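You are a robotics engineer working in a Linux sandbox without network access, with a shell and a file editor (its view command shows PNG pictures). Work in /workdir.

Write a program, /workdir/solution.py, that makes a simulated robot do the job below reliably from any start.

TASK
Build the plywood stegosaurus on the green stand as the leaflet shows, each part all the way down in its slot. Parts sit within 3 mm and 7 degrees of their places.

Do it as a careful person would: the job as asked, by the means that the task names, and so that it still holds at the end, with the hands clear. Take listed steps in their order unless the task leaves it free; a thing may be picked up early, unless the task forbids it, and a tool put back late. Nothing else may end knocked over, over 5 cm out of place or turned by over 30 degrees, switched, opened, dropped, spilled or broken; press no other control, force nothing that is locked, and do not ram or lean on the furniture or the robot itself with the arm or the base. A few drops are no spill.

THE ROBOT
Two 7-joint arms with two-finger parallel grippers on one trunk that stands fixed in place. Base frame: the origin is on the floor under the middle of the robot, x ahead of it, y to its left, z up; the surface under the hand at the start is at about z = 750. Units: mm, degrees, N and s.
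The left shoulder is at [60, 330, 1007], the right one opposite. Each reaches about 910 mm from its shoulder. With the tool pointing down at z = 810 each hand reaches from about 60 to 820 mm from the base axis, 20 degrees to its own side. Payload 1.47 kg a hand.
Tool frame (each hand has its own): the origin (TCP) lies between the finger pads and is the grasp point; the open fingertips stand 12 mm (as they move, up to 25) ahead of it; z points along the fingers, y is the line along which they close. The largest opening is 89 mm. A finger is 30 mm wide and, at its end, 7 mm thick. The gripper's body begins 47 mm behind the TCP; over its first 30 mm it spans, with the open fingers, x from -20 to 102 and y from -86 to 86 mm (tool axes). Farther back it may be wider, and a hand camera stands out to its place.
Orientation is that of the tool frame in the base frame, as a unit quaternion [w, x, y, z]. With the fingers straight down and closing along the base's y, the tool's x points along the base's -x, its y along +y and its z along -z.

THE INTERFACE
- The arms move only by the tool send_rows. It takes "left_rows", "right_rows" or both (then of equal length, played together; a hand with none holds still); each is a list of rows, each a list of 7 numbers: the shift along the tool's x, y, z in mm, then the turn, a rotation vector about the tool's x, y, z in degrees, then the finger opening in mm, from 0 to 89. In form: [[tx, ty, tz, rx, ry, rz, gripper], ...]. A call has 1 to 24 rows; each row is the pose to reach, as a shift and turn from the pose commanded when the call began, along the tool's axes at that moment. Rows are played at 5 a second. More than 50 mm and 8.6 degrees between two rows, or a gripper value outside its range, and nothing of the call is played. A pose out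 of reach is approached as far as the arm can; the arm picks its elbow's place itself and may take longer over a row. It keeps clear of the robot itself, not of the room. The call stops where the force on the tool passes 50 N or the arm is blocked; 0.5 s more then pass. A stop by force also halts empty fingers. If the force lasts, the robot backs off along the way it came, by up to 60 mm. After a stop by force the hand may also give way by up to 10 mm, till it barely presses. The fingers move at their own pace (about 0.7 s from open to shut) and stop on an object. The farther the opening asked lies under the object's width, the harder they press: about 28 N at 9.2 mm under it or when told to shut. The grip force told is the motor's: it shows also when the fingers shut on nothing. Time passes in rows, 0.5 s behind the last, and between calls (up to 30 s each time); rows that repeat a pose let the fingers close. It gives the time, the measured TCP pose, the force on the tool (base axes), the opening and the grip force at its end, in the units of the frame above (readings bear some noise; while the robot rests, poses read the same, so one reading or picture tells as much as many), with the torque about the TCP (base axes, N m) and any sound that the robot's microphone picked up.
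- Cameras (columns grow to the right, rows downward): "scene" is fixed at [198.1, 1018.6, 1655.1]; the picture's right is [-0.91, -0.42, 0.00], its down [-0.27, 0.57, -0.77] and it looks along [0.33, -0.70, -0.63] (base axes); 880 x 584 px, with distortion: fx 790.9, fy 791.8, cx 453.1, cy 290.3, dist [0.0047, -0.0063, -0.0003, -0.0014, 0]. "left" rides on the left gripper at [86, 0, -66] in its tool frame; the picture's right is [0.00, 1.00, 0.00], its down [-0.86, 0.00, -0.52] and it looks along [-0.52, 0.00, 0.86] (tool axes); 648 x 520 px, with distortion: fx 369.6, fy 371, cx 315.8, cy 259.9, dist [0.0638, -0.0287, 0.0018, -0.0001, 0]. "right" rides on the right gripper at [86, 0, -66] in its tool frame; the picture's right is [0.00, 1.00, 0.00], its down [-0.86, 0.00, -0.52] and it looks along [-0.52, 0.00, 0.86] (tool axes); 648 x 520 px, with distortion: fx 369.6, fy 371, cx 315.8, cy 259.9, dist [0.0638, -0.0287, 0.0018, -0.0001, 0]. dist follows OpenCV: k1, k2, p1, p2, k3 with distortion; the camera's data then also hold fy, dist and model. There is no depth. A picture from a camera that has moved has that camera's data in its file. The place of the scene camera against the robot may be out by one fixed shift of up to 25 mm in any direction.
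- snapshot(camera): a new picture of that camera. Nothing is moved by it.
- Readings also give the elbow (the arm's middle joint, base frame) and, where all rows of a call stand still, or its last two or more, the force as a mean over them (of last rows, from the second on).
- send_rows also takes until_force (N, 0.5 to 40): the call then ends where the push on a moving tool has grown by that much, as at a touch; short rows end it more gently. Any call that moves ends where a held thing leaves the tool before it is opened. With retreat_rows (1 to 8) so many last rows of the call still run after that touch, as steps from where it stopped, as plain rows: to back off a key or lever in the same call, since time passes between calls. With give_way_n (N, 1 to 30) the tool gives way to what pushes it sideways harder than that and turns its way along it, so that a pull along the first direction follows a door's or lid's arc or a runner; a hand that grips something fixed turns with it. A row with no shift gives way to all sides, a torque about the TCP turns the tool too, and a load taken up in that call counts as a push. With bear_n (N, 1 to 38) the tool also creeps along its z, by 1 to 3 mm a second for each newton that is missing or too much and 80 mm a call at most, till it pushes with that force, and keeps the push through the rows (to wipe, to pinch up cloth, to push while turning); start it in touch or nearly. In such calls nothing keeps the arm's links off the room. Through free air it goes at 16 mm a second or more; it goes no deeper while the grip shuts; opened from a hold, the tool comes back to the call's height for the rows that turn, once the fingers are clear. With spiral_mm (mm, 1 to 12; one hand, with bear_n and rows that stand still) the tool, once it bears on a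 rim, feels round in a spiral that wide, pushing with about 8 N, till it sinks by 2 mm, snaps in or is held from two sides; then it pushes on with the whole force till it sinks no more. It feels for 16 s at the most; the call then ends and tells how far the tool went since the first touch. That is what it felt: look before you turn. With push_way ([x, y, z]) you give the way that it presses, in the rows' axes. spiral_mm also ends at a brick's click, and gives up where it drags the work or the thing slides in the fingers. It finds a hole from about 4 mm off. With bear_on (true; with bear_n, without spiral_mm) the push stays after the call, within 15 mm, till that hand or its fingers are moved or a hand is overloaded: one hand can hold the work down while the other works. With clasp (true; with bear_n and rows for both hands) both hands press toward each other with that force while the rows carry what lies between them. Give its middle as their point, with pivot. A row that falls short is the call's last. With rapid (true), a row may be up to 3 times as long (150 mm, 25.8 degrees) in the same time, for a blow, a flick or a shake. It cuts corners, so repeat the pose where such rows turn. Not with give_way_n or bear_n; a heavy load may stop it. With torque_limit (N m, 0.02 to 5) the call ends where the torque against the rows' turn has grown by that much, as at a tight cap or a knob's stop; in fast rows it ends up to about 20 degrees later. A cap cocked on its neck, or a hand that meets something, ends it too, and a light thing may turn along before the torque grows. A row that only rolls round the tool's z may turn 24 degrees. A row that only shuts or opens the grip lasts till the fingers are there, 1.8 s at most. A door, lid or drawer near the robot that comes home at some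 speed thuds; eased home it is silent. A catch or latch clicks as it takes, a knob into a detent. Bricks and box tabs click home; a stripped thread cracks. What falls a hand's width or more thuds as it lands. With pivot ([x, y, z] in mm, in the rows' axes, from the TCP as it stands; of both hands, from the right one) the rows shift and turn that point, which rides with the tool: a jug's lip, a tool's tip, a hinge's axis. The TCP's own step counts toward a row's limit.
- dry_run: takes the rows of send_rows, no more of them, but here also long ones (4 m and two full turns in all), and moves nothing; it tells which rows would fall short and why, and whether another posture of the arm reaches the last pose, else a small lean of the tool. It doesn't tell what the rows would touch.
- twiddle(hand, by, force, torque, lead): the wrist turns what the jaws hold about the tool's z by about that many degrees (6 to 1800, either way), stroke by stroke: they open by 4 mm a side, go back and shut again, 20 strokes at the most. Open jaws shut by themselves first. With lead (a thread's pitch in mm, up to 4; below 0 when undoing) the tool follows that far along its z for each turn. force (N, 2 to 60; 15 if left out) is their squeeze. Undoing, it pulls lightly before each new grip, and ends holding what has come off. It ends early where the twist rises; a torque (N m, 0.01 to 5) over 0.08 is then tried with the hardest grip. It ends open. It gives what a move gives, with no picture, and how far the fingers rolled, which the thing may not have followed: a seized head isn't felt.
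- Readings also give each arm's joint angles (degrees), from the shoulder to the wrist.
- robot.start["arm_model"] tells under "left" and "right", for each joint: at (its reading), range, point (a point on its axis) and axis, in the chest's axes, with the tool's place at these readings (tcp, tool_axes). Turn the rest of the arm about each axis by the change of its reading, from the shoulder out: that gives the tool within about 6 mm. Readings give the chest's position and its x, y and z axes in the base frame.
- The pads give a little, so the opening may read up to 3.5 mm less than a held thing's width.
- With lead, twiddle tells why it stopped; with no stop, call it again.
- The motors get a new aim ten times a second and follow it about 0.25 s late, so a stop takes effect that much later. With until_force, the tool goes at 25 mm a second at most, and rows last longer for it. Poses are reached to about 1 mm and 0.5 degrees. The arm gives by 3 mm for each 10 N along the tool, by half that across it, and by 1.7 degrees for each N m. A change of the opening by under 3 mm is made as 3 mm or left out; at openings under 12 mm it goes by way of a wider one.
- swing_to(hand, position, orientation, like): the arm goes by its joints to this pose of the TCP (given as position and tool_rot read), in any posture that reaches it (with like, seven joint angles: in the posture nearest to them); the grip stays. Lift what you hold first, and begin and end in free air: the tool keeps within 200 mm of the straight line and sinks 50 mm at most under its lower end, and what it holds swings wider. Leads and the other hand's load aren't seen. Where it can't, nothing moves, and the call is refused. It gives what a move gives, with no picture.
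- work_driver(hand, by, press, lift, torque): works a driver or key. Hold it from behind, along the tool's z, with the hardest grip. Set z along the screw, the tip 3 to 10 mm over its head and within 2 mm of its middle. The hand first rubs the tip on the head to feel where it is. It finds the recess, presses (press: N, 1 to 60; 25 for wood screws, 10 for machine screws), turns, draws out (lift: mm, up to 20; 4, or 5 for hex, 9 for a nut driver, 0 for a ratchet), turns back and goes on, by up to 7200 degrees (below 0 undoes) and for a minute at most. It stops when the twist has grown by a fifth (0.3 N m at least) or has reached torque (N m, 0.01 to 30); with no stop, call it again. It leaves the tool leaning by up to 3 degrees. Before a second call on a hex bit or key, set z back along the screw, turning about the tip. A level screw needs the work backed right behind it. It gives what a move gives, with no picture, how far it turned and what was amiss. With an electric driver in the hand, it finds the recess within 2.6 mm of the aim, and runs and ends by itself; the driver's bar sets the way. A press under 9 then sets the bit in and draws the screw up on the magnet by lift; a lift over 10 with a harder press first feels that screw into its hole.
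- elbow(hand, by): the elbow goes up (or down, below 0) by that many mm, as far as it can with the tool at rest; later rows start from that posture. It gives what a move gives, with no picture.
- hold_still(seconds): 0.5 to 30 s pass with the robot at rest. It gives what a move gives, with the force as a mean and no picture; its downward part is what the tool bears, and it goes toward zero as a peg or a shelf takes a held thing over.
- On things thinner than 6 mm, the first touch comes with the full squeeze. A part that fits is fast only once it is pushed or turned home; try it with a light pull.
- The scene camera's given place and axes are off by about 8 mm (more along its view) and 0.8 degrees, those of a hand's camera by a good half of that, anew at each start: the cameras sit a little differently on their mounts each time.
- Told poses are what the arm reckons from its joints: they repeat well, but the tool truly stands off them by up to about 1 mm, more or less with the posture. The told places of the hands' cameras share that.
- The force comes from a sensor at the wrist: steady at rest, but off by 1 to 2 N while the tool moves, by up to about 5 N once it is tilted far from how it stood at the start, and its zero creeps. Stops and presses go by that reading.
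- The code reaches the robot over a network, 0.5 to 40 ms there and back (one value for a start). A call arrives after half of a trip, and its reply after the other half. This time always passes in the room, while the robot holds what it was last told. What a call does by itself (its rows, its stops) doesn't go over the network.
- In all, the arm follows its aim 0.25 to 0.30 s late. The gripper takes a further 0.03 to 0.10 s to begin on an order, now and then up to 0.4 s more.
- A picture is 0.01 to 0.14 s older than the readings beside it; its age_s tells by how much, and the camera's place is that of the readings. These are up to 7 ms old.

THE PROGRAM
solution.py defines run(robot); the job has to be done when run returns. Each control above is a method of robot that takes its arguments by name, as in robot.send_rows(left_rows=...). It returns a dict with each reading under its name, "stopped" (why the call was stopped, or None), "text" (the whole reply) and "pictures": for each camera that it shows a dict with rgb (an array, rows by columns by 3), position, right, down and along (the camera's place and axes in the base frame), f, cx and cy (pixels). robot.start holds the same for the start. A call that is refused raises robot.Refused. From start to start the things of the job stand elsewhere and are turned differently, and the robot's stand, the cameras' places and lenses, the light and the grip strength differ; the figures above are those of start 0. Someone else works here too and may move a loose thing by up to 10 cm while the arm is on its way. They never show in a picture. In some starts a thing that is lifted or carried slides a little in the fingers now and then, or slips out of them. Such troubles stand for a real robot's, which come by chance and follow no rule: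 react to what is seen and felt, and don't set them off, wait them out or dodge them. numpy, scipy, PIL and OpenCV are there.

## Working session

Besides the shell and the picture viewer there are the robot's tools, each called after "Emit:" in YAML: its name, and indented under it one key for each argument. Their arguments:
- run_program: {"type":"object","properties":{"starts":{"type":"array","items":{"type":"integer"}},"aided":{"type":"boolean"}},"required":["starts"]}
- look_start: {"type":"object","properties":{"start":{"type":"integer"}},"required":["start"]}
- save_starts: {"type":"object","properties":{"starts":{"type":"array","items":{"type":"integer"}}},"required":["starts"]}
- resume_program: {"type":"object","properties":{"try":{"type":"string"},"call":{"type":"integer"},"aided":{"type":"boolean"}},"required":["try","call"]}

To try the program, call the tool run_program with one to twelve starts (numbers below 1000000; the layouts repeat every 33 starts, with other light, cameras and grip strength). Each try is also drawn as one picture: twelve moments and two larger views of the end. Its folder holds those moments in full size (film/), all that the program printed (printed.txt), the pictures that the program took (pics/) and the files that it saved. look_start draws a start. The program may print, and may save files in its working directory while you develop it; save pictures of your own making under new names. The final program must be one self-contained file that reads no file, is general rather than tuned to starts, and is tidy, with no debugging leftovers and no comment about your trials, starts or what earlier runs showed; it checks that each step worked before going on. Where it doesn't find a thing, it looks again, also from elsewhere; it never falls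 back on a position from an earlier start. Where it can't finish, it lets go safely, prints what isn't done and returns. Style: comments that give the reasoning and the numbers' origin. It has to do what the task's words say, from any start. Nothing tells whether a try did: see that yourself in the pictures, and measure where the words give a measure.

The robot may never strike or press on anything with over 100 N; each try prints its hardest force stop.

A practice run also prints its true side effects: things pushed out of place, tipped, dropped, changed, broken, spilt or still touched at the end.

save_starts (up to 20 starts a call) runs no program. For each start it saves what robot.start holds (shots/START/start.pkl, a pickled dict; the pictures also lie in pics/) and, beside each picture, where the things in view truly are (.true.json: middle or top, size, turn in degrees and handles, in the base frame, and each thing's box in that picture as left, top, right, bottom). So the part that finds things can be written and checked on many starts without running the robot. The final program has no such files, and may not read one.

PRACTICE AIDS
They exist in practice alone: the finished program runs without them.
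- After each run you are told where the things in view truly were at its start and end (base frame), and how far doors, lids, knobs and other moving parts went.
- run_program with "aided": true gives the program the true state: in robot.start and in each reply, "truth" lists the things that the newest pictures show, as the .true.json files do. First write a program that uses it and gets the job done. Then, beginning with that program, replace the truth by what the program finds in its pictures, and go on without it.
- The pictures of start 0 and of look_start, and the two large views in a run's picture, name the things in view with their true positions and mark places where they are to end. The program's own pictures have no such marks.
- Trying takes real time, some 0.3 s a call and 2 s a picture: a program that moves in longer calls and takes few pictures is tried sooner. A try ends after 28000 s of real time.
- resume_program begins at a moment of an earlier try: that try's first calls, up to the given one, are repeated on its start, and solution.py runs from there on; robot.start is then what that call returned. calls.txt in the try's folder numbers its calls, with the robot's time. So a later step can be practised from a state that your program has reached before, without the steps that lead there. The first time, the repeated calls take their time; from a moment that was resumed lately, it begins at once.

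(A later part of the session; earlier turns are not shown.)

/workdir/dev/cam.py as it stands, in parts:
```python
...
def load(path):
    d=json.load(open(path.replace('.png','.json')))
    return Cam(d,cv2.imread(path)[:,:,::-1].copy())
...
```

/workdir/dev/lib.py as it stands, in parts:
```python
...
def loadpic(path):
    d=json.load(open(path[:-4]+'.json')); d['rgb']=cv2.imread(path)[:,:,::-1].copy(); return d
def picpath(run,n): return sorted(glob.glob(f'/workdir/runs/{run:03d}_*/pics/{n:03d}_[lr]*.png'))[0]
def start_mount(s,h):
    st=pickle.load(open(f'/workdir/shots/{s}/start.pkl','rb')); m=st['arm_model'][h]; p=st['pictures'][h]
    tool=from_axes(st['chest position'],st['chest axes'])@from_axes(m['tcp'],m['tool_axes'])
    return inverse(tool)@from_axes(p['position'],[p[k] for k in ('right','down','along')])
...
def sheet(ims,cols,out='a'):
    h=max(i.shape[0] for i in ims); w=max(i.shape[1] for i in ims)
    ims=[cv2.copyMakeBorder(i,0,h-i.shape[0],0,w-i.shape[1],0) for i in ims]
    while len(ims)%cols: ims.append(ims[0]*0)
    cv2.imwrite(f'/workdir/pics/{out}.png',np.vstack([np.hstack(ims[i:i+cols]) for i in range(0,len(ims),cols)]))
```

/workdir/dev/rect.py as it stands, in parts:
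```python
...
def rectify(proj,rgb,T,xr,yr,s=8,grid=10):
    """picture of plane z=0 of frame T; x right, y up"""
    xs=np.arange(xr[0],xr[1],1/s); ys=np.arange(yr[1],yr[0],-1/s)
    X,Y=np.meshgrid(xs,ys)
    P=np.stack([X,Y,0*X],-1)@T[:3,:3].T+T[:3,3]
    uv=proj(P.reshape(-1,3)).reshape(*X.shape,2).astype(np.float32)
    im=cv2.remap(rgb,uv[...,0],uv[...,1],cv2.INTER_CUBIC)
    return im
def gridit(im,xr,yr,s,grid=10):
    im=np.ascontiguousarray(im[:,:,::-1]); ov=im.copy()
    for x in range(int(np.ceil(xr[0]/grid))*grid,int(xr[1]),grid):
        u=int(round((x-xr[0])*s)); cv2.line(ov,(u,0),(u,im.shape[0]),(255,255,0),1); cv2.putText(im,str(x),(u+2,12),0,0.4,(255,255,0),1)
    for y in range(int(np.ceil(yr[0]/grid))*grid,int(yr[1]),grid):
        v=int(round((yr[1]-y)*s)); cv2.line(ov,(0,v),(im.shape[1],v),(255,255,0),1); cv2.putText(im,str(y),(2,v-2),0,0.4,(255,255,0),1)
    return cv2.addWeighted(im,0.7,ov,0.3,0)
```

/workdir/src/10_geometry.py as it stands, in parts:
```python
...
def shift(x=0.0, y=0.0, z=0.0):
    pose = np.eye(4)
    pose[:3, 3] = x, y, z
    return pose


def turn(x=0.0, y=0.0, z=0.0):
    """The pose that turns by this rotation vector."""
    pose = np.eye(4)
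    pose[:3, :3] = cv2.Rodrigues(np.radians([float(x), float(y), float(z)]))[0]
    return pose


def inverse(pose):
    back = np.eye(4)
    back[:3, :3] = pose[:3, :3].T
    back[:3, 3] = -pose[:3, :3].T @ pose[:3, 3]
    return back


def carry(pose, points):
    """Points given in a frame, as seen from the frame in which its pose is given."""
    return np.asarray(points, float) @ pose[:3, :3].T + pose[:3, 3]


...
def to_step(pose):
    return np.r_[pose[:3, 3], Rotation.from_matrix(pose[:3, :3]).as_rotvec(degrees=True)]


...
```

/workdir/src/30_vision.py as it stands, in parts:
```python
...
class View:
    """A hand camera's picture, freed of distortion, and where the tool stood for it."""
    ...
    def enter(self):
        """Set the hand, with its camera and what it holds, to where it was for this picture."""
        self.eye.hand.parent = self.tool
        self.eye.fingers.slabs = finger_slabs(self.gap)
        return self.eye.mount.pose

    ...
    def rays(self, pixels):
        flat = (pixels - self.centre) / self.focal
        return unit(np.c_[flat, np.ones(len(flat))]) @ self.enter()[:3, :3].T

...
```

```bash
cd /workdir && cat src/10_geometry.py src/20_shapes.py src/30_vision.py
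```

```text
import itertools

import cv2
import numpy as np
from scipy.spatial.transform import Rotation

# ----------------------------------------------------------------------------------------------
# Poses: 4 x 4 matrices, in mm and degrees
# ----------------------------------------------------------------------------------------------


def shift(x=0.0, y=0.0, z=0.0):
    pose = np.eye(4)
    pose[:3, 3] = x, y, z
    return pose


def turn(x=0.0, y=0.0, z=0.0):
    """The pose that turns by this rotation vector."""
    pose = np.eye(4)
    pose[:3, :3] = cv2.Rodrigues(np.radians([float(x), float(y), float(z)]))[0]
    return pose


def inverse(pose):
    back = np.eye(4)
    back[:3, :3] = pose[:3, :3].T
    back[:3, 3] = -pose[:3, :3].T @ pose[:3, 3]
    return back


def carry(pose, points):
    """Points given in a frame, as seen from the frame in which its pose is given."""
    return np.asarray(points, float) @ pose[:3, :3].T + pose[:3, 3]


def from_step(step):
    """The pose for six numbers: a shift, then a rotation vector."""
    return shift(*step[:3]) @ turn(*step[3:6])


def to_step(pose):
    return np.r_[pose[:3, 3], Rotation.from_matrix(pose[:3, :3]).as_rotvec(degrees=True)]


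def from_axes(position, axes):
    """The pose with these three axes, which are squared up as they come rounded."""
    left, _, right = np.linalg.svd(np.array(axes, float).T)
    pose = shift(*position)
    pose[:3, :3] = left @ right
    return pose


def unit(vectors):
    vectors = np.asarray(vectors, float)
    return vectors / np.maximum(np.linalg.norm(vectors, axis=-1, keepdims=True), 1e-12)


def wrap(angle):
    return (angle + 180.0) % 360.0 - 180.0


def heading(pose):
    """Where the pose's x axis points, seen from above."""
    return np.degrees(np.arctan2(pose[1, 0], pose[0, 0]))


def distance(a, b):
    """How far two poses are apart, in mm and in degrees."""
    step = to_step(inverse(a) @ b)
    return np.linalg.norm(step[:3]), np.linalg.norm(step[3:])


# ----------------------------------------------------------------------------------------------
# Shapes: everything on the table is made of flat slabs
# ----------------------------------------------------------------------------------------------

# Colours of level, lit surfaces, as multiples of the grey table top's red, green and blue.
PAINTS = {
    "table": (1.0, 1.0, 1.0),
    "wood": (1.45, 1.22, 0.88),
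    "edge": (0.72, 0.50, 0.38),
    "rack": (0.68, 0.50, 0.41),
    "green": (0.73, 1.00, 0.53),
    "label": (1.45, 1.35, 1.05),
    "hole": (0.22, 0.26, 0.17),
    "eye": (0.36, 0.27, 0.21),
    "red": (1.15, 0.34, 0.31),
    "orange": (1.55, 0.84, 0.33),
    "yellow": (1.45, 1.15, 0.44),
    "hand": (0.25, 0.25, 0.25),
}
PAINT = {name: number for number, name in enumerate(PAINTS)}
LOG_PAINTS = np.log(np.array(list(PAINTS.values())))

# A slab's outline lies in the first two axes of its own frame and its thickness along the third.
LEVEL = np.eye(4)  # outline in the body's x and y
UPRIGHT = turn(x=90)  # outline in the body's x and z
ACROSS = turn(z=90) @ turn(x=90)  # outline in the body's y and z


def cross2(a, b):
    return a[..., 0] * b[..., 1] - a[..., 1] * b[..., 0]


def rectangle(x0, x1, y0, y1):
    return [(x0, y0), (x1, y0), (x1, y1), (x0, y1)]


def mirrored(half):
    """The whole outline of a symmetrical part from its right half."""
    return list(half) + [(-x, z) for x, z in reversed(half) if x != 0]


class Slab:
    """An outline with a thickness. With none it is a mark on a surface: a label, a hole."""

    def __init__(self, outline, low, high, frame, face, side=None):
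        outline = np.array(outline, float)
        if cross2(outline, np.roll(outline, -1, 0)).sum() < 0:
            outline = outline[::-1]
        self.outline, self.low, self.high, self.frame = outline, low, high, frame
        self.face, self.side = PAINT[face], PAINT[side or face]
        self.runs = np.roll(outline, -1, 0) - outline
        self.outward = unit(self.runs[:, ::-1] * (1, -1))
        self.least = np.r_[outline.min(0), low] - 0.01
        self.most = np.r_[outline.max(0), high] + 0.01

    def corners(self):
        return carry(self.frame, [(*xy, w) for w in (self.low, self.high) for xy in self.outline])

    def edges_facing(self, eye):
        """Both ends of every edge of a face that is turned to the eye (slab's frame)."""
        lit = ((eye[:2] - self.outline) * self.outward).sum(1) > 0
        rims = [np.c_[self.outline, np.full(len(lit), w)] for w in (self.low, self.high)]
        starts, ends = [], []
        for rim, seen in zip(rims, (eye[2] < self.low, eye[2] > self.high)):
            keep = np.full(len(lit), seen) | (lit & (self.high > self.low))
            starts.append(rim[keep])
            ends.append(np.roll(rim, -1, 0)[keep])
        keep = (lit | np.roll(lit, 1)) & (self.high > self.low)
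        return np.vstack(starts + [rims[0][keep]]), np.vstack(ends + [rims[1][keep]])

    def covers(self, points):
        """Whether the outline encloses these points."""
        above = self.outline[:, 1] > points[:, 1:2]
        spans = above != np.roll(above, -1, 1)
        left = cross2(self.runs, points[:, None, :2] - self.outline) * self.runs[:, 1] > 0
        return (spans & left).sum(1) % 2 == 1

    def hit(self, eye, rays):
        """The rays that meet the slab, how far along, the paint and the normal there."""
        rays = np.where(np.abs(rays) < 1e-9, 1e-9, rays)
        a, b = (self.least - eye) / rays, (self.most - eye) / rays
        enter, leave = np.minimum(a, b).max(1), np.maximum(a, b).min(1)
        near = np.flatnonzero((leave > enter) & (leave > 0))
        rays = rays[near]
        far = np.full(len(near), np.inf)
        paint, normal = np.full(len(near), self.face), np.zeros((len(near), 3))
        if len(near) and not self.low <= eye[2] <= self.high:
            upper = eye[2] > self.high
            along = ((self.high if upper else self.low) - eye[2]) / rays[:, 2]
            far = np.where((along > 0) & self.covers(eye + rays * along[:, None]), along, np.inf)
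            normal[:, 2] = 1 if upper else -1
        lit = np.flatnonzero(((eye[:2] - self.outline) * self.outward).sum(1) > 0)
        if len(near) and len(lit) and self.high > self.low:
            offset, flat = self.outline[lit] - eye[:2], rays[:, None, :2]
            slant = cross2(flat, self.runs[lit]) + 1e-12
            along, share = cross2(offset, self.runs[lit]) / slant, cross2(offset, flat) / slant
            depth = eye[2] + along * rays[:, 2:]
            along[(along <= 0) | (share < 0) | (share > 1)
                  | (depth < self.low) | (depth > self.high)] = np.inf
            wall = along.min(1) < far
            far[wall], paint[wall] = along.min(1)[wall], self.side
            normal[wall] = np.c_[self.outward[lit[along.argmin(1)[wall]]], np.zeros(wall.sum())]
        return near, far, paint, normal


def box(x0, x1, y0, y1, z0, z1, paint):
    return Slab(rectangle(x0, x1, y0, y1), z0, z1, LEVEL, paint)


class Body:
    """A rigid thing. Its pose is kept relative to what it rests on or is held by."""

    def __init__(self, name, slabs=(), parent=None, local=np.eye(4)):
        self.name, self.slabs, self.parent, self.local = name, list(slabs), parent, local.copy()

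    @property
    def pose(self):
        return self.local if self.parent is None else self.parent.pose @ self.local

    def put(self, pose, parent=None):
        self.parent = parent
        self.local = pose.copy() if parent is None else inverse(parent.pose) @ pose

    def lineage(self):
        return [self] + (self.parent.lineage() if self.parent else [])

    def corners(self):
        return np.vstack([slab.corners() for slab in self.slabs])


def cast(eye, rays, bodies):
    """What each ray meets first: distance, number of the body (or -1), paint and normal."""
    far, owner = np.full(len(rays), np.inf), np.full(len(rays), -1)
    paint, normal = np.full(len(rays), PAINT["table"]), np.tile([0.0, 0.0, 1.0], (len(rays), 1))
    for number, body in enumerate(bodies):
        pose = body.pose
        for slab in body.slabs:
            frame = pose @ slab.frame
            near, along, colour, facing = slab.hit(carry(inverse(frame), eye), rays @ frame[:3, :3])
            first = along < far[near]
            near = near[first]
            far[near], owner[near], paint[near] = along[first], number, colour[first]
            normal[near] = facing[first] @ frame[:3, :3].T
    return far, owner, paint, normal


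# ----------------------------------------------------------------------------------------------
# Vision: the edges of the shapes are laid over a picture and shifted till they match it
# ----------------------------------------------------------------------------------------------

# Log colours are compared as brightness and two hues. Hue counts threefold: shade leaves it alone.
TONES = np.array([[1 / 3, 1 / 3, 1 / 3], [2.1, 0.0, -2.1], [-1.2, 2.4, -1.2]]).T
UPRIGHT_SHADE = 0.40  # an upright face is this much darker (log) than a level one
EDGE_NOISE = 1.0  # px; generous, since the errors of neighbouring samples go together
GAMMA = 2.2


class View:
    """A hand camera's picture, freed of distortion, and where the tool stood for it."""

    def __init__(self, picture, eye):
        self.eye = eye
        self.focal = np.array([picture["f"], picture.get("fy", picture["f"])], float)
        self.centre = np.array([picture["cx"], picture["cy"]], float)
        lens = np.array([[self.focal[0], 0, self.centre[0]], [0, self.focal[1], self.centre[1]],
                         [0, 0, 1]])
        self.size = np.array(picture["rgb"].shape[1::-1])
        maps = cv2.initUndistortRectifyMap(lens, np.array(picture.get("dist", [0.0] * 5), float),
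                                           None, lens, tuple(self.size), cv2.CV_32FC1)
        self.rgb = cv2.remap(picture["rgb"], *maps, cv2.INTER_CUBIC, borderMode=cv2.BORDER_REPLICATE)
        self.valid = ((maps[0] > 4) & (maps[0] < self.size[0] - 5)
                      & (maps[1] > 4) & (maps[1] < self.size[1] - 5))
        told = from_axes(picture["position"], [picture[k] for k in ("right", "down", "along")])
        self.tool = Body("tool", local=told @ inverse(eye.told_mount))
        self.gap = eye.gap

    def enter(self):
        """Set the hand, with its camera and what it holds, to where it was for this picture."""
        self.eye.hand.parent = self.tool
        self.eye.fingers.slabs = finger_slabs(self.gap)
        return self.eye.mount.pose

    def tones(self):
        """The picture as brightness and hues; the offset keeps the grain of dark places down."""
        return np.log(self.rgb.astype(np.float32) + 8) @ TONES.astype(np.float32)

    def pixels(self, seen):
        """Where points in the camera's frame show."""
        return seen[..., :2] / np.maximum(seen[..., 2:], 1.0) * self.focal + self.centre

    def project(self, points):
        return self.pixels(carry(inverse(self.enter()), points))

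    def rays(self, pixels):
        flat = (pixels - self.centre) / self.focal
        return unit(np.c_[flat, np.ones(len(flat))]) @ self.enter()[:3, :3].T

    def shows(self, pixels):
        whole = np.clip(np.rint(pixels), 0, self.size - 1).astype(int)
        return self.valid[whole[..., 1], whole[..., 0]]


def sample(image, pixels):
    pixels = pixels.astype(np.float32)
    return cv2.remap(image, pixels[..., 0], pixels[..., 1], cv2.INTER_LINEAR,
                     borderMode=cv2.BORDER_REPLICATE)


class Edges:
    """Points along the edges of some bodies that a view should show, with the step in colour."""

    def __init__(self, view, bodies, scene, spacing=4.0):
        self.view, self.bodies = view, list(bodies)
        camera = view.enter()
        owner, local, tangent = self.spread(camera, spacing)
        self.owner, self.local = owner, local
        seen = self.seen()
        pixels = view.pixels(seen)
        across = unit((view.pixels(seen + 0.1 * tangent) - pixels)[:, ::-1] * (1, -1))
        keep = np.flatnonzero((seen[:, 2] > 30) & view.shows(pixels))

        # Five rays a point: is it hidden, and do 3 px on each side show one even surface?
        offsets = np.array([-3.0, -0.7, 0.0, 0.7, 3.0])
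        probes = pixels[keep, None] + offsets[:, None] * across[keep, None]
        others = [body for body in scene if body not in self.bodies]
        far, _, paint, normal = cast(camera[:3, 3], view.rays(probes.reshape(-1, 2)),
                                     self.bodies + others + [view.eye.fingers])
        far, paint = far.reshape(-1, 5), paint.reshape(-1, 5)
        shade = UPRIGHT_SHADE * (1 - np.clip(normal[:, 2], 0, 1)).reshape(-1, 5, 1)
        tone = (LOG_PAINTS[paint] - shade) @ TONES
        depth = np.linalg.norm(seen[keep], axis=1)
        step = tone[:, 3] - tone[:, 1]
        good = ((far[:, 2] > depth - 0.5) & (far[:, [1, 3]].min(1) < depth + 8)
                & (paint != PAINT["hand"]).all(1) & (np.linalg.norm(step, axis=1) > 0.2)
                & (np.abs(tone[:, [0, 4]] - tone[:, [1, 3]]).max((1, 2)) < 0.12))
        keep = keep[good]
        self.owner, self.local, self.across = owner[keep], local[keep], across[keep]
        self.step = step[good]
        # Where only the shading differs, the light decides how strong the edge is.
        self.trust = np.where(np.abs(self.step[:, 1:]).max(1) < 0.25, 0.4, 1.0)
        self.found = self.strength = None

    def spread(self, camera, spacing):
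        """Points so many pixels apart along all edges: their body, place on it and direction."""
        owners, places, tangents = [np.zeros(0, int)], [np.zeros((0, 3))], [np.zeros((0, 3))]
        for number, body in enumerate(self.bodies):
            for slab in body.slabs:
                frame = inverse(camera) @ body.pose @ slab.frame
                starts, ends = slab.edges_facing(inverse(frame)[:3, 3])
                a, b = carry(frame, starts), carry(frame, ends)
                length = np.linalg.norm(self.view.pixels(b) - self.view.pixels(a), axis=1)
                length = np.clip(length, 1e-6, 1000)
                counts = np.where(length > 4, np.ceil((length - 3.9) / spacing), 0).astype(int)
                edge = np.repeat(np.arange(len(counts)), counts)
                index = np.arange(len(edge)) - np.repeat(np.cumsum(counts) - counts, counts)
                share = 0.5 + (index - (counts[edge] - 1) / 2) * spacing / length[edge]
                owners.append(np.full(len(edge), number))
                places.append(carry(slab.frame, starts[edge] + (ends - starts)[edge] * share[:, None]))
                tangents.append(unit(b - a)[edge])
        return np.concatenate(owners), np.vstack(places), np.vstack(tangents)

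    def seen(self):
        """The points in the camera's frame, with the bodies where they are now thought to be."""
        back = inverse(self.view.enter())
        poses = np.array([back @ body.pose for body in self.bodies])[self.owner]
        return np.einsum("nij,nj->ni", poses[:, :3, :3], self.local) + poses[:, :3, 3]

    def likeness(self, steps):
        """0 to 1: how well measured colour steps (..., point, 3) agree with the expected ones."""
        size = np.linalg.norm(self.step, axis=1)
        along = np.maximum((steps * self.step).sum(-1) / size, 0)
        agreement = along ** 2 / ((steps ** 2).sum(-1) + 1e-4)
        return agreement * np.tanh(along / (0.5 * size))

    def search(self, reach):
        """Look up to so many pixels across each edge for the best matching colour step."""
        self.strength, self.found = np.zeros(len(self.owner)), np.zeros((len(self.owner), 2))
        if not len(self.owner):
            return
        pixels = self.view.pixels(self.seen())
        offsets = np.arange(-reach - 4, reach + 4.1, 0.5)
        line = pixels + offsets[:, None, None] * self.across
        along = self.across[:, ::-1] * (1, -1)
        image = self.view.rgb.astype(np.float32)
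        strip = sum(sample(image, line + k * along) for k in (-1.2, 0, 1.2)) / 3
        tones = np.log(strip + 8) @ TONES
        likeness = self.likeness(tones[8:] - tones[:-8])[4:-4]

        # The edge lies where the light changes fastest from the one colour to the other.
        light = cv2.GaussianBlur((strip / 255) ** GAMMA, (1, 7), 1.2)
        change = unit(light[8:] - light[:-8])[4:-4]
        slope = light[2:] - light[:-2]
        before, here, after = ((slope[7 + k:len(slope) - 7 + k] * change).sum(-1) for k in (-1, 0, 1))
        offsets = offsets[8:-8]
        merit = likeness * (here >= before) * (here > after) * (here > 0)
        best = (merit * (1 - 0.4 * (offsets[:, None] / reach) ** 2)).argmax(0), np.arange(len(pixels))
        bend = np.minimum(before[best] + after[best] - 2 * here[best], -1e-9)
        offset = offsets[best[0]] + 0.5 * np.clip((before[best] - after[best]) / (2 * bend), -1, 1)
        self.found = pixels + offset[:, None] * self.across
        self.strength = np.where(merit[best] > 0.2, merit[best], 0.0)

    def misses(self):
        return ((self.view.pixels(self.seen()) - self.found) * self.across).sum(1)

    def slopes(self, frame):
        """How the misses change with a small step (mm, degrees) of a frame, in its own axes."""
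        seen, camera = self.seen(), self.view.enter()
        moved = np.array([frame in body.lineage() for body in self.bodies], float)[self.owner]
        moved -= frame in self.view.eye.mount.lineage()
        scaled = self.across * self.view.focal / seen[:, 2:]
        push = np.c_[scaled, -(scaled * seen[:, :2]).sum(1) / seen[:, 2]] * moved[:, None]
        into = inverse(frame.pose) @ camera
        push = push @ into[:3, :3].T
        return np.c_[push, np.radians(np.cross(carry(into, seen), push))]


class Fit:
    """Moves the free frames till the bodies' edges match the views.

    free maps each frame to how far it may be off (three shifts and three turns in its own axes,
    0 for none). The search across the edges narrows from round to round, by reaches (px).
    """

    def __init__(self, views, bodies, scene, free, reaches=(8, 4, 2), spacing=4.0):
        self.frames = list(free)
        self.before = [frame.local.copy() for frame in self.frames]
        self.leeway = np.maximum(np.concatenate([free[frame] for frame in self.frames] + [[]]), 1e-4)
        for reach in reaches:
            self.edges = [Edges(view, bodies, scene, spacing) for view in views]
            for edges in self.edges:
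                edges.search(reach)
            for width in (0.6, 0.4, 0.3, 0.25) if self.frames else ():
                self.improve(max(width * reach, 0.6))

    def improve(self, width):
        """One Gauss-Newton step; edge points that miss by much more than width (px) drop out."""
        offsets = [to_step(inverse(old) @ frame.local) for old, frame in zip(self.before, self.frames)]
        self.normal = np.diag(self.leeway ** -2.0)
        pull = self.normal @ np.concatenate(offsets)
        for edges in self.edges:
            misses = edges.misses()
            weight = edges.strength * edges.trust / (1 + (misses / width) ** 2) ** 2 / EDGE_NOISE ** 2
            slopes = np.hstack([edges.slopes(frame) for frame in self.frames])
            self.normal += slopes.T @ (slopes * weight[:, None])
            pull += slopes.T @ (weight * misses)
        steps = -np.linalg.solve(self.normal, pull).reshape(-1, 6)
        for frame, step in zip(self.frames, steps):
            frame.local = frame.local @ from_step(step)

    def support(self, body):
        """The share of a body's visible edge points that were found, and their number."""
        found = total = 0.0
        for edges in self.edges:
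            mine = edges.trust * (edges.owner == edges.bodies.index(body))
            found += mine @ ((edges.strength > 0) & (np.abs(edges.misses()) < 1.2))
            total += mine.sum()
        return found / max(total, 1.0), total

    def doubt(self, frame):
        """The standard error of a free frame's six numbers."""
        first = 6 * self.frames.index(frame)
        return np.sqrt(np.diag(np.linalg.inv(self.normal)))[first:first + 6]

    def undo(self):
        for frame, old in zip(self.frames, self.before):
            frame.local = old.copy()


class Eye:
    """A hand's camera. Its true mount differs from the told one and is found by fitting."""

    def __init__(self, told_mount):
        self.told_mount, self.gap = told_mount, 89.0
        self.hand = Body("hand")
        self.mount = Body("mount", parent=self.hand, local=told_mount)
        self.fingers = Body("fingers", parent=self.hand)


def finger_lead(gap):
    """How far the fingertips stand ahead of the TCP; measured by touching the table."""
    return np.interp(gap, [0, 16, 40, 65, 89], [24.5, 25.4, 24.4, 20.3, 12.2])


def finger_slabs(gap):
    """The fingers, drawn a little too large: nothing is measured in or next to their image."""
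    tip, inner = finger_lead(gap) + 1.0, gap / 2 - 0.7
    slabs = []
    for side in (1, -1):
        outline = [(0, 0), (9, 0), (9, -11), (13, -11), (17, -29), (24, -34), (50, -72), (0, -72)]
        slabs.append(Slab([(side * (inner + y), tip + z) for y, z in outline], -16.5, 16.5, ACROSS, "hand"))
    return slabs
```

```bash
cd /workdir && for f in dev/lib.py dev/calib0.py dev/rect.py dev/mont.py dev/base1.py dev/cam.py; do echo "#### $f"; cat $f; done
```

```text
#### dev/lib.py
import glob, json, sys, os, time, pickle
for _f in sorted(glob.glob('/workdir/src/[0-9]*.py')):
    exec(compile(open(_f).read(),_f,'exec'),globals())
np.set_printoptions(precision=2,suppress=True,linewidth=170)
NOMINAL=from_axes([86.4,0,-65.6],[[0,1,0],[-0.856,0,-0.517],[-0.517,0,0.856]])
def loadpic(path):
    d=json.load(open(path[:-4]+'.json')); d['rgb']=cv2.imread(path)[:,:,::-1].copy(); return d
def picpath(run,n): return sorted(glob.glob(f'/workdir/runs/{run:03d}_*/pics/{n:03d}_[lr]*.png'))[0]
def start_mount(s,h):
    st=pickle.load(open(f'/workdir/shots/{s}/start.pkl','rb')); m=st['arm_model'][h]; p=st['pictures'][h]
    tool=from_axes(st['chest position'],st['chest axes'])@from_axes(m['tcp'],m['tool_axes'])
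    return inverse(tool)@from_axes(p['position'],[p[k] for k in ('right','down','along')])
def overlay(edges,scale=2,crop=None,flip=True,fingers=False):
    v=edges.view; im=cv2.resize(v.rgb[:,:,::-1],None,fx=scale,fy=scale,interpolation=cv2.INTER_CUBIC)
    px=v.pixels(edges.seen()); ms=edges.misses() if edges.found is not None else np.zeros(len(px))
    st=edges.strength if edges.strength is not None else np.ones(len(px))
    for p,m,s in zip(px,ms,st):
        col=(0,0,255) if s==0 else (0,255,0) if abs(m)<0.6 else (0,255,255) if abs(m)<1.2 else (255,0,255)
        cv2.circle(im,tuple(np.rint(((p+0.5)*scale-0.5)*8).astype(int).tolist()),8,col,-1,cv2.LINE_AA,3)
    if fingers:
        v.enter()
        for sl in v.eye.fingers.slabs:
            q=v.project(carry(v.eye.fingers.pose,sl.corners())); n=len(q)//2
            for part in (q[:n],q[n:]): cv2.polylines(im,[np.rint((part+0.5)*scale).astype(np.int32)],True,(255,255,0),1)
    if crop: im=im[int(crop[2]*scale):int(crop[3]*scale),int(crop[0]*scale):int(crop[1]*scale)]
    return im[::-1,::-1].copy() if flip else im
def sheet(ims,cols,out='a'):
    h=max(i.shape[0] for i in ims); w=max(i.shape[1] for i in ims)
    ims=[cv2.copyMakeBorder(i,0,h-i.shape[0],0,w-i.shape[1],0) for i in ims]
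    while len(ims)%cols: ims.append(ims[0]*0)
    cv2.imwrite(f'/workdir/pics/{out}.png',np.vstack([np.hstack(ims[i:i+cols]) for i in range(0,len(ims),cols)]))
#### dev/calib0.py
exec(open('/workdir/dev/lib.py').read())
for s in range(0,33,6):
    print(s,[to_step(inverse(NOMINAL)@start_mount(s,h)) for h in ('left','right')], pickle.load(open(f'/workdir/shots/{s}/start.pkl','rb'))['pictures']['left']['f'])
def mkstand(r=34,n=6,hw=2.8,hl=6.3):
    out=[]
    for k,(sx,sy) in enumerate([(1,1),(-1,1),(-1,-1),(1,-1)]):
        for a in np.radians(np.linspace(0,90,n+1)+90*k): out.append((sx*(135-r)+r*np.cos(a),sy*(55-r)+r*np.sin(a)))
    sl=[Slab(out,0,20,LEVEL,'green'),Slab(rectangle(-45,45,-50,-36),20.1,20.1,LEVEL,'label')]
    return Body('stand',sl,local=shift(561,109,750)@turn(z=-54))
stand=mkstand()
eyes={h:Eye(start_mount(0,h)) for h in ('left','right')}
fs=sorted(glob.glob('/workdir/runs/007*/pics/*_[lr]*.png'))[2:]+[picpath(5,n) for n in (41,43,46,48)]
views=[View(loadpic(f),eyes['left' if 'left' in f else 'right']) for f in fs]
free={stand:[2,2,0,0,0,1]}
for e in eyes.values(): free[e.mount]=[4,4,4,.5,.5,.5]
t=time.time()
f=Fit(views,[stand],[],free,reaches=(16,10,6),spacing=8)
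for v in views: free[v.tool]=[.5,.5,.5,.06,.06,.06]
f=Fit(views,[stand],[],free,reaches=(4,2,2),spacing=6)
print(time.time()-t,f.support(stand),to_step(stand.pose))
for h,e in eyes.items(): print(h,to_step(inverse(e.told_mount)@e.mount.local),f.doubt(e.mount))
for v,b,e in zip(views,f.before[3:],f.edges):
    m=e.misses()[e.strength>0]
    print(v.tool.local[:3,3]-b[:3,3],to_step(v.tool.local@inverse(b))[3:],len(m),round(1.48*np.median(abs(m)),2))
pickle.dump({h:e.mount.local for h,e in eyes.items()},open('/workdir/dev/mount0.pkl','wb'))
sheet([overlay(f.edges[i],1.4,fingers=True) for i in (2,11)],2)
#### dev/rect.py
import numpy as np, cv2
def rectify(proj,rgb,T,xr,yr,s=8,grid=10):
    """picture of plane z=0 of frame T; x right, y up"""
    xs=np.arange(xr[0],xr[1],1/s); ys=np.arange(yr[1],yr[0],-1/s)
    X,Y=np.meshgrid(xs,ys)
    P=np.stack([X,Y,0*X],-1)@T[:3,:3].T+T[:3,3]
    uv=proj(P.reshape(-1,3)).reshape(*X.shape,2).astype(np.float32)
    im=cv2.remap(rgb,uv[...,0],uv[...,1],cv2.INTER_CUBIC)
    return im
def gridit(im,xr,yr,s,grid=10):
    im=np.ascontiguousarray(im[:,:,::-1]); ov=im.copy()
    for x in range(int(np.ceil(xr[0]/grid))*grid,int(xr[1]),grid):
        u=int(round((x-xr[0])*s)); cv2.line(ov,(u,0),(u,im.shape[0]),(255,255,0),1); cv2.putText(im,str(x),(u+2,12),0,0.4,(255,255,0),1)
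    for y in range(int(np.ceil(yr[0]/grid))*grid,int(yr[1]),grid):
        v=int(round((yr[1]-y)*s)); cv2.line(ov,(0,v),(im.shape[1],v),(255,255,0),1); cv2.putText(im,str(y),(2,v-2),0,0.4,(255,255,0),1)
    return cv2.addWeighted(im,0.7,ov,0.3,0)
#### dev/mont.py
import sys,cv2,numpy as np,glob
def mont(files,cols=3,scale=1.0,flip=True,out='/workdir/pics/a.png'):
    ims=[]
    for f in files:
        im=cv2.imread(f)
        if flip and 'scene' not in f: im=im[::-1,::-1].copy()
        if im.shape[1]!=648: im=cv2.resize(im,(648,520))
        im=cv2.resize(im,None,fx=scale,fy=scale,interpolation=cv2.INTER_CUBIC if scale>1 else cv2.INTER_AREA)
        cv2.putText(im,f.split('/')[-1][:-4],(5,im.shape[0]-8),0,0.6,(0,255,255),2)
        ims.append(im)
    while len(ims)%cols: ims.append(ims[0]*0)
    cv2.imwrite(out,np.vstack([np.hstack(ims[i:i+cols]) for i in range(0,len(ims),cols)]))
if __name__=='__main__':
    run=sys.argv[1]; cols=int(sys.argv[2]); sc=float(sys.argv[3]); out=sys.argv[4]
    fs=[]
    for n in sys.argv[5:]: fs+=sorted(glob.glob(f'/workdir/runs/{run}*/pics/{int(n):03d}_*.png'))
    mont(fs,cols,sc,out='/workdir/pics/'+out+'.png')
#### dev/base1.py
import numpy as np, pickle, json
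from scipy.spatial.transform import Rotation as Rot
def q2R(q): return Rot.from_quat([q[1],q[2],q[3],q[0]]).as_matrix()
def Rz(a): return Rot.from_euler('z',a,degrees=True).as_matrix()
def Ry(a): return Rot.from_euler('y',a,degrees=True).as_matrix()
def Rx(a): return Rot.from_euler('x',a,degrees=True).as_matrix()
DOWN=np.diag([-1.,1,-1])
CAMP=np.array([86.,0,-66])
class Bot:
    def __init__(s,robot):
        s.r=robot; s.last=robot.start; s.gap={'left':89,'right':89}
        s.cmd={h:s.pose(h) for h in s.gap}
    def pose(s,h): return np.array(s.last[h+'_position'],float), q2R(s.last[h+'_tool_rot'])
    def go(s,h,p,R=None,gap=None,step=45,astep=8,hold=0,tag='',**kw):
        if gap is not None: s.gap[h]=gap
        if R is None: R=s.cmd[h][1]
        p=np.array(p,float)
        while True:
            p0,R0=s.cmd[h]
            d=R0.T@(p-p0); w=Rot.from_matrix(R0.T@R).as_rotvec(degrees=True)
            n=max(1,int(np.ceil(max(np.linalg.norm(d)/step,np.linalg.norm(w)/astep)-1e-6)))
            ks=(list(range(1,n+1))+[n]*hold)[:24]
            rows=[[*map(float,d*k/n),*map(float,w*k/n),s.gap[h]] for k in ks]
            s.last=s.r.send_rows(**{h+'_rows':rows},**kw)
            f=ks[-1]/n
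            s.cmd[h]=(p0+R0@d*f,R0@Rot.from_rotvec(w*f,degrees=True).as_matrix())
            if n<=24 or s.last['stopped']: break
        p1,R1=s.pose(h)
        r=s.last
        print(tag,h,'t',r['t'],'p',p1,'err',np.round(p1-p,1),np.round(Rot.from_matrix(R1@R.T).as_rotvec(degrees=True),2),'F',r[h+'_contact_force'],'gap',r[h+'_finger_gap'],r[h+'_gripper_force'],r[h+'_joint angles'],(r['stopped'] or '')[:70])
        if r['stopped'] or np.linalg.norm(p1-p)>5: s.cmd[h]=(p1,R1)
        return s.last
    def look(s,h,target,dist,yaw,elev,**kw):
        R=Rz(yaw)@Ry(-(58.9-elev))@DOWN
        a=R@np.array([-0.517,0,0.856])
        c=np.array(target,float)-dist*a
        s.go(h,c-R@CAMP,R,**kw)
        return s.r.snapshot(camera=h)
#### dev/cam.py
import json, numpy as np, cv2
class Cam:
    def __init__(s,d,rgb=None):
        s.p=np.array(d['position'],float)
        R=np.array([d['right'],d['down'],d['along']],float).T
        u,_,vt=np.linalg.svd(R); s.R=u@vt
        s.K=np.array([[d['f'],0,d['cx']],[0,d.get('fy',d['f']),d['cy']],[0,0,1.]])
        s.dist=np.array(d.get('dist',[0]*5),float)
        s.rgb=rgb if rgb is not None else d.get('rgb')
    def proj(s,P):
        P=np.asarray(P,float); q=(P.reshape(-1,3)-s.p)@s.R
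        x=q[:,0]/q[:,2]; y=q[:,1]/q[:,2]; r2=x*x+y*y
        k1,k2,p1,p2,k3=s.dist
        f=1+r2*(k1+r2*(k2+r2*k3))
        xd=x*f+2*p1*x*y+p2*(r2+2*x*x); yd=y*f+p1*(r2+2*y*y)+2*p2*x*y
        return np.stack([xd*s.K[0,0]+s.K[0,2],yd*s.K[1,1]+s.K[1,2]],1).reshape(P.shape[:-1]+(2,))
    def ray(s,uv):
        uv=np.asarray(uv,float); n=cv2.undistortPoints(uv.reshape(-1,1,2),s.K,s.dist).reshape(-1,2)
        d=np.c_[n,np.ones(len(n))]@s.R.T
        return (d/np.linalg.norm(d,axis=1)[:,None]).reshape(uv.shape[:-1]+(3,))
    def onz(s,uv,z):
        d=s.ray(uv); return s.p+d*((z-s.p[2])/d[...,2])[...,None]
def load(path):
    d=json.load(open(path.replace('.png','.json')))
    return Cam(d,cv2.imread(path)[:,:,::-1].copy())
def tri(obs):
    A=np.zeros((3,3));b=np.zeros(3)
    for c,uv in obs:
        d=c.ray(uv);M=np.eye(3)-np.outer(d,d);A+=M;b+=M@c.p
    return np.linalg.solve(A,b)
```

```bash
cd /workdir && ls pics start0/pics runs/005_start0/pics | head -150; cat start0/pics/000_scene.true.json 2>/dev/null | head -50; ls shots/0 shots/0/pics
```

```text
pics:
a.png
b.png
c.png
d.png
scenes0.png
scenes1.png
scenes2.png

runs/005_start0/pics:
000_left.json
000_left.png
000_right.json
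000_right.png
000_scene.json
000_scene.png
004_right.json
004_right.png
006_right.json
006_right.png
008_right.json
008_right.png
010_right.json
010_right.png
014_right.json
014_right.png
016_right.json
016_right.png
019_right.json
019_right.png
022_right.json
022_right.png
024_right.json
024_right.png
028_right.json
028_right.png
030_right.json
030_right.png
032_right.json
032_right.png
035_right.json
035_right.png
037_right.json
037_right.png
041_left.json
041_left.png
043_left.json
043_left.png
046_left.json
046_left.png
048_left.json
048_left.png
052_left.json
052_left.png
054_left.json
054_left.png
058_left.json
058_left.png
060_left.json
060_left.png
062_left.json
062_left.png
065_left.json
065_left.png
067_left.json
067_left.png
069_left.json
069_left.png
072_left.json
072_left.png
074_left.json
074_left.png
079_left.json
079_left.png
081_left.json
081_left.png
084_left.json
084_left.png
086_left.json
086_left.png
088_left.json
088_left.png
090_left.json
090_left.png

start0/pics:
000_left.json
000_left.png
000_right.json
000_right.png
000_scene.json
000_scene.png
shots/0:
pics
start.pkl

shots/0/pics:
000_left.json
000_left.png
000_left.true.json
000_right.json
000_right.png
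000_right.true.json
000_scene.json
000_scene.png
000_scene.true.json
```

View /workdir/start0/pics/000_scene.png

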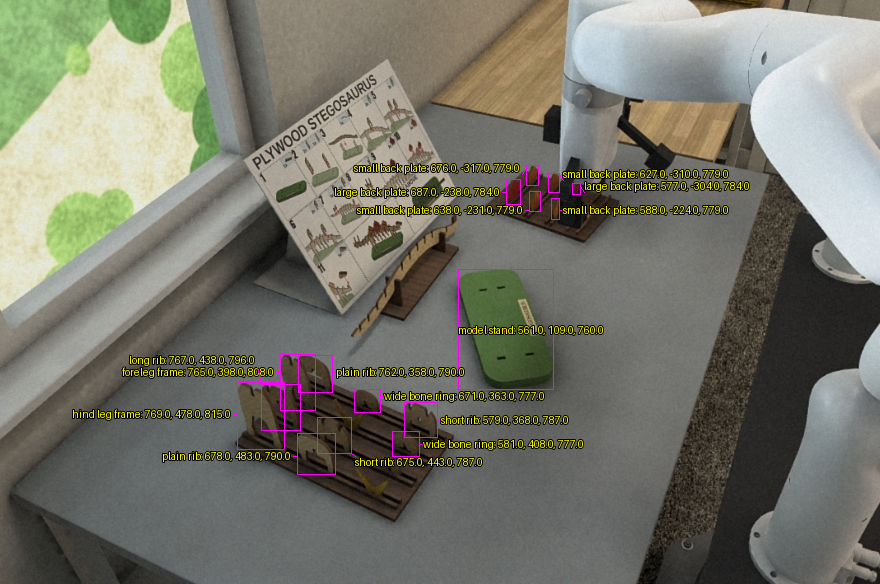

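```bash
cd /workdir && python3 dev/mont.py 009 4 0.7 a 31 37 47 49 71 74 95 97 117 120 139 141 && python3 dev/mont.py 009 4 0.7 b 161 163 182 184 206 208 226 229 247 249 251 253; ls runs/009_start0/pics/*.png | tr '\n' ' ' | sed 's#runs/009_start0/pics/##g'
```

```text
000_left.png 000_right.png 000_scene.png 007_left.png 014_left.png 024_left.png 026_left.png 031_left.png 037_left.png 047_left.png 049_left.png 054_left.png 061_left.png 071_left.png 074_left.png 079_left.png 085_left.png 095_left.png 097_left.png 102_left.png 108_left.png 117_left.png 120_left.png 124_left.png 130_left.png 139_left.png 141_left.png 146_left.png 152_left.png 161_left.png 163_left.png 168_left.png 173_left.png 182_left.png 184_left.png 191_right.png 197_right.png 206_right.png 208_right.png 212_right.png 218_right.png 226_right.png 229_right.png 233_right.png 238_right.png 247_right.png 249_right.png 251_right.png 253_right.png 256_right.png 258_right.png 260_right.png 
```

View /workdir/pics/a.png

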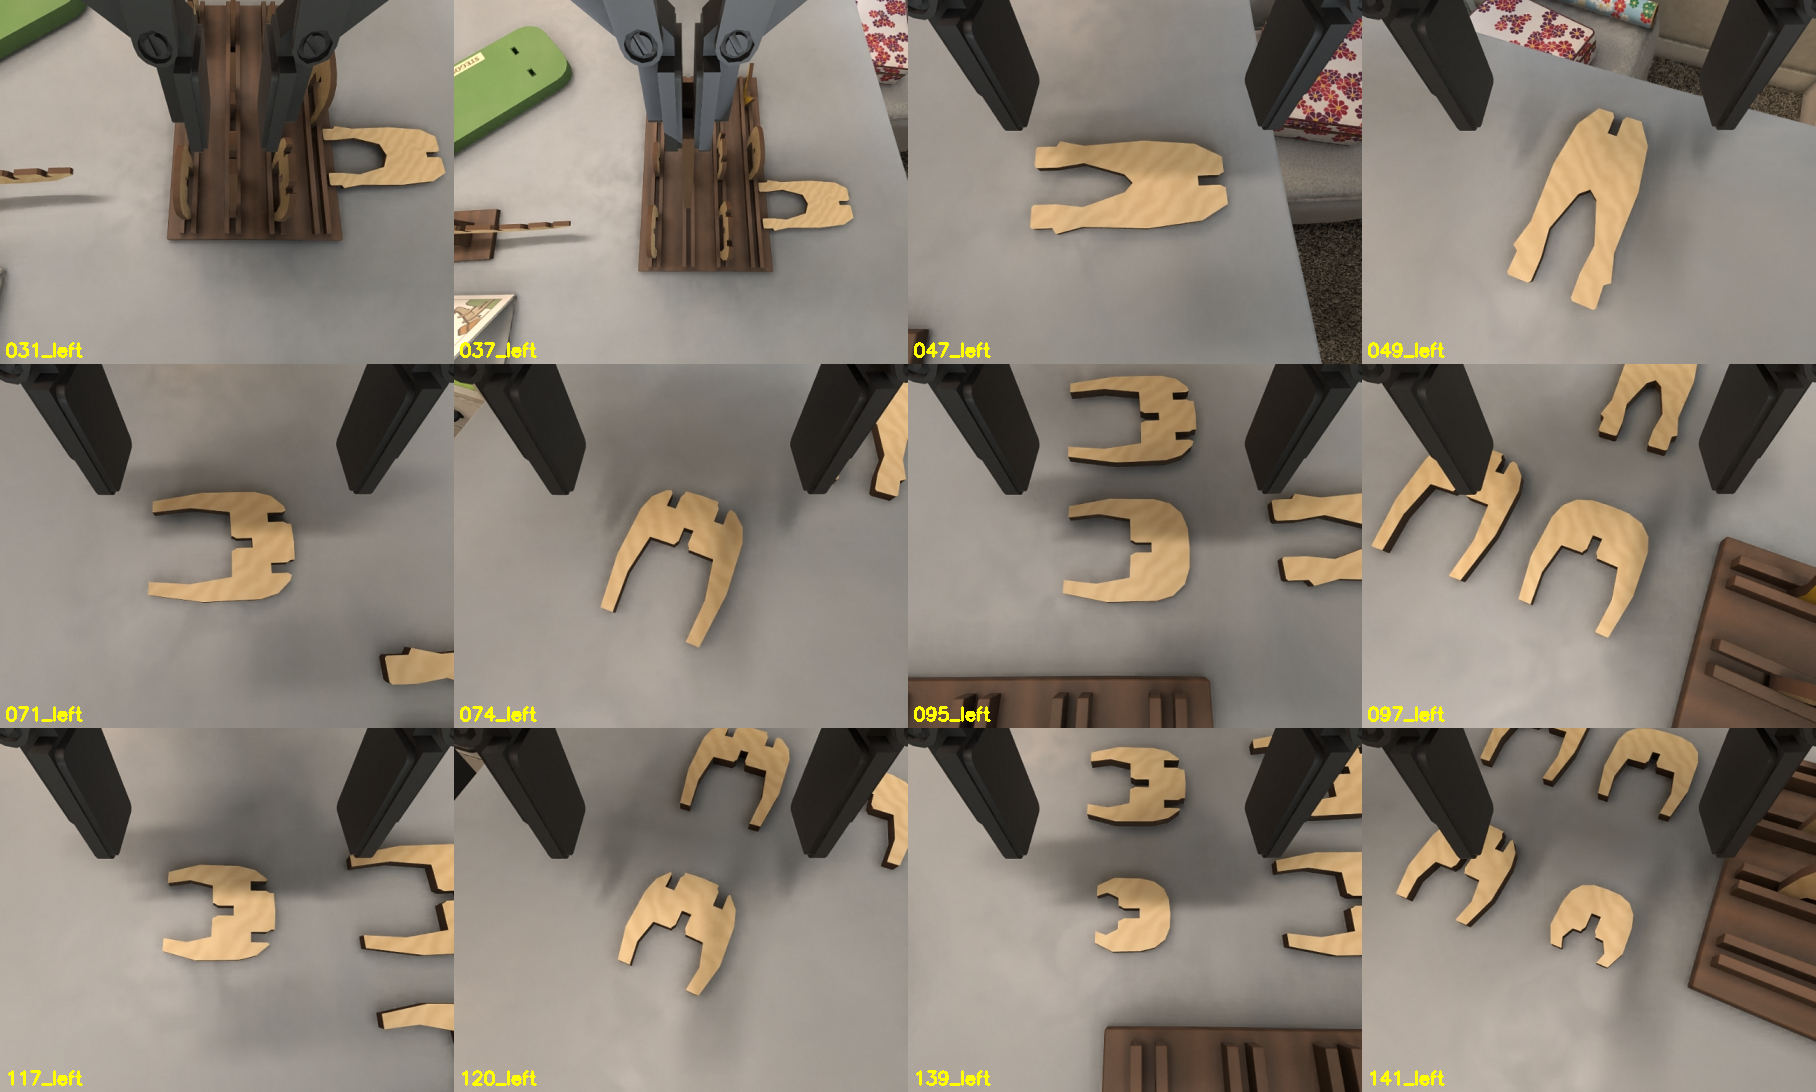

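```bash
cd /workdir && cat > dev/flat.py <<'EOF'
exec(open('/workdir/dev/lib.py').read())
from rect import *
from scipy.spatial import cKDTree
from scipy.optimize import least_squares
M=pickle.load(open('/workdir/dev/mount0.pkl','rb'))
eyes={h:Eye(start_mount(0,h)) for h in ('left','right')}
for h in eyes: eyes[h].mount.local=M[h]
def view(run,n):
    f=picpath(run,n); return View(loadpic(f),eyes['left' if 'left' in f else 'right'])
def onz(v,px,z):
    c=v.enter()[:3,3]; d=v.rays(np.atleast_2d(np.array(px,float))); return c+d*((z-c[2])/d[:,2:])
sets=dict(fore=(47,49),long=(71,74),plain=(95,97),short=(117,120),wide=(139,141),narrow=(161,163),spike=(182,184),large=(206,208),small=(226,229))
if __name__=='__main__':
  out={}; ims=[]
  for name,ns in sets.items():
    acc=[]
    for n in ns:
        v=view(9,n); c=onz(v,[v.centre],755)[0]
        s=10; R=80
        im=rectify(v.project,v.rgb,shift(*c),(-R,R),(-R,R),s).astype(np.float32)
        lin=(im/255)**2.2
        t=np.log(im+8)@TONES
        m=((t[...,1]>0.5)&(im[...,0]>120)).astype(np.uint8)
        k,lab,st,cen=cv2.connectedComponentsWithStats(m)
        cand=[i for i in range(1,k) if st[i,4]>20000]
        i=min(cand,key=lambda i:np.linalg.norm(cen[i]-R*s))
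        cs=max(cv2.findContours((lab==i).astype(np.uint8),cv2.RETR_EXTERNAL,cv2.CHAIN_APPROX_NONE)[0],key=len)[:,0].astype(float)
        P=np.c_[cs[:,0]/s-R,R-cs[:,1]/s]; c0=np.array([cen[i][0]/s-R,R-cen[i][1]/s]); tr=cKDTree(P)
        def refl(a,o):
            nrm=np.array([np.cos(a),np.sin(a)]); return P-2*(((P-c0)@nrm-o)[:,None])*nrm
        a=min(np.radians(np.arange(0,180,1.)),key=lambda a:tr.query(refl(a,0)[::5])[0].mean())
        r=least_squares(lambda x:tr.query(refl(*x))[0],[a,0],loss='soft_l1',f_scale=0.2,x_scale=[0.01,0.3],diff_step=None)
        a,o=r.x
        T=shift(*(c+np.r_[c0+o*np.array([np.cos(a),np.sin(a)]),0]))@turn(z=np.degrees(a))
        Q=carry(inverse(T),np.c_[P+c[:2],np.full(len(P),755)])[:,:2]
        # up = away from the robot's right side (parts were laid top outward)
        if T[1,1]*(1 if name not in('large','small') else -1)<0: T=T@turn(z=180); Q=-Q
        T=T@shift(0,Q[:,1].min(),0); Q[:,1]-=Q[:,1].min()
        print(name,n,to_step(T),Q.min(0),Q.max(0),np.abs(r.fun).mean())
        acc.append((n,T))
    out[name]=acc
  pickle.dump(out,open('/workdir/dev/flatposes.pkl','wb'))
  for name,acc in out.items():
    H=105 if name=='fore' else 80
    a=[rectify(view(9,n).project,view(9,n).rgb,T,(-35,35),(-4,H),6).astype(float) for n,T in acc]
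    ims.append(gridit((sum(a)/2).astype(np.uint8),(-35,35),(-4,H),6))
  sheet(ims,5)
EOF
cd dev && python3 flat.py
```

```text
fore 47 [479.25 554.   755.     0.     0.    -0.72] [-25.21   0.  ] [ 25.5  102.14] 0.1288132671302684
fore 49 [479.39 554.27 755.     0.     0.    -0.64] [-25.36   0.  ] [ 25.44 102.4 ] 0.09240490769641882
long 71 [398.59 442.79 755.     0.     0.    -1.04] [-30.1   0. ] [30.37 77.08] 0.2422683417904903
long 74 [398.17 443.21 755.     0.     0.    -0.97] [-30.56   0.  ] [30.42 77.09] 0.10326966305540042
plain 95 [478.73 441.49 755.     0.     0.    -3.05] [-28.05   0.  ] [28.29 65.72] 0.2538312051584722
plain 97 [478.33 441.82 755.     0.     0.    -2.74] [-28.59   0.  ] [28.46 66.31] 0.08522108505654882
short 117 [398.29 341.35 755.     0.     0.    -3.98] [-26.31   0.  ] [26.55 59.01] 0.22115592503784656
short 120 [398.85 341.82 755.     0.     0.    -4.05] [-26.54   0.  ] [26.5  59.23] 0.09814371390345374
wide 139 [479.26 344.22 755.     0.     0.    -3.55] [-20.16   0.  ] [20.54 39.97] 0.19373542204794453
wide 141 [479.8  344.71 755.     0.     0.    -2.95] [-20.54   0.  ] [20.46 40.03] 0.1105139737984852
narrow 161 [400.95 265.61 755.     0.     0.    -3.42] [-15.3   0. ] [15.67 32.09] 0.12950427436591025
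narrow 163 [400.63 266.12 755.     0.     0.    -2.49] [-15.5   0. ] [15.37 32.18] 0.11202738337955641
spike 182 [399.35 167.07 755.     0.     0.    -1.97] [-26.18   0.  ] [26.57 50.06] 0.21074044226979846
spike 184 [400.07 167.41 755.     0.     0.    -2.2 ] [-26.44   0.  ] [26.61 50.8 ] 0.17011782840864162
large 206 [ 403.3  -344.53  755.     -0.     -0.    -98.27] [-23.09   0.  ] [23.23 53.18] 0.7031410084791181
large 208 [ 456.61 -339.64  755.      0.      0.    109.25] [-21.77   0.  ] [23.55 44.33] 1.6743299080089058
small 226 [ 410.99 -246.87  755.     -0.     -0.    -98.37] [-20.31   0.  ] [20.6  43.33] 0.12320724893699395
small 229 [ 410.01 -244.82  755.     -0.     -0.    -98.53] [-20.35   0.  ] [20.41 43.03] 0.1767838830378295
```

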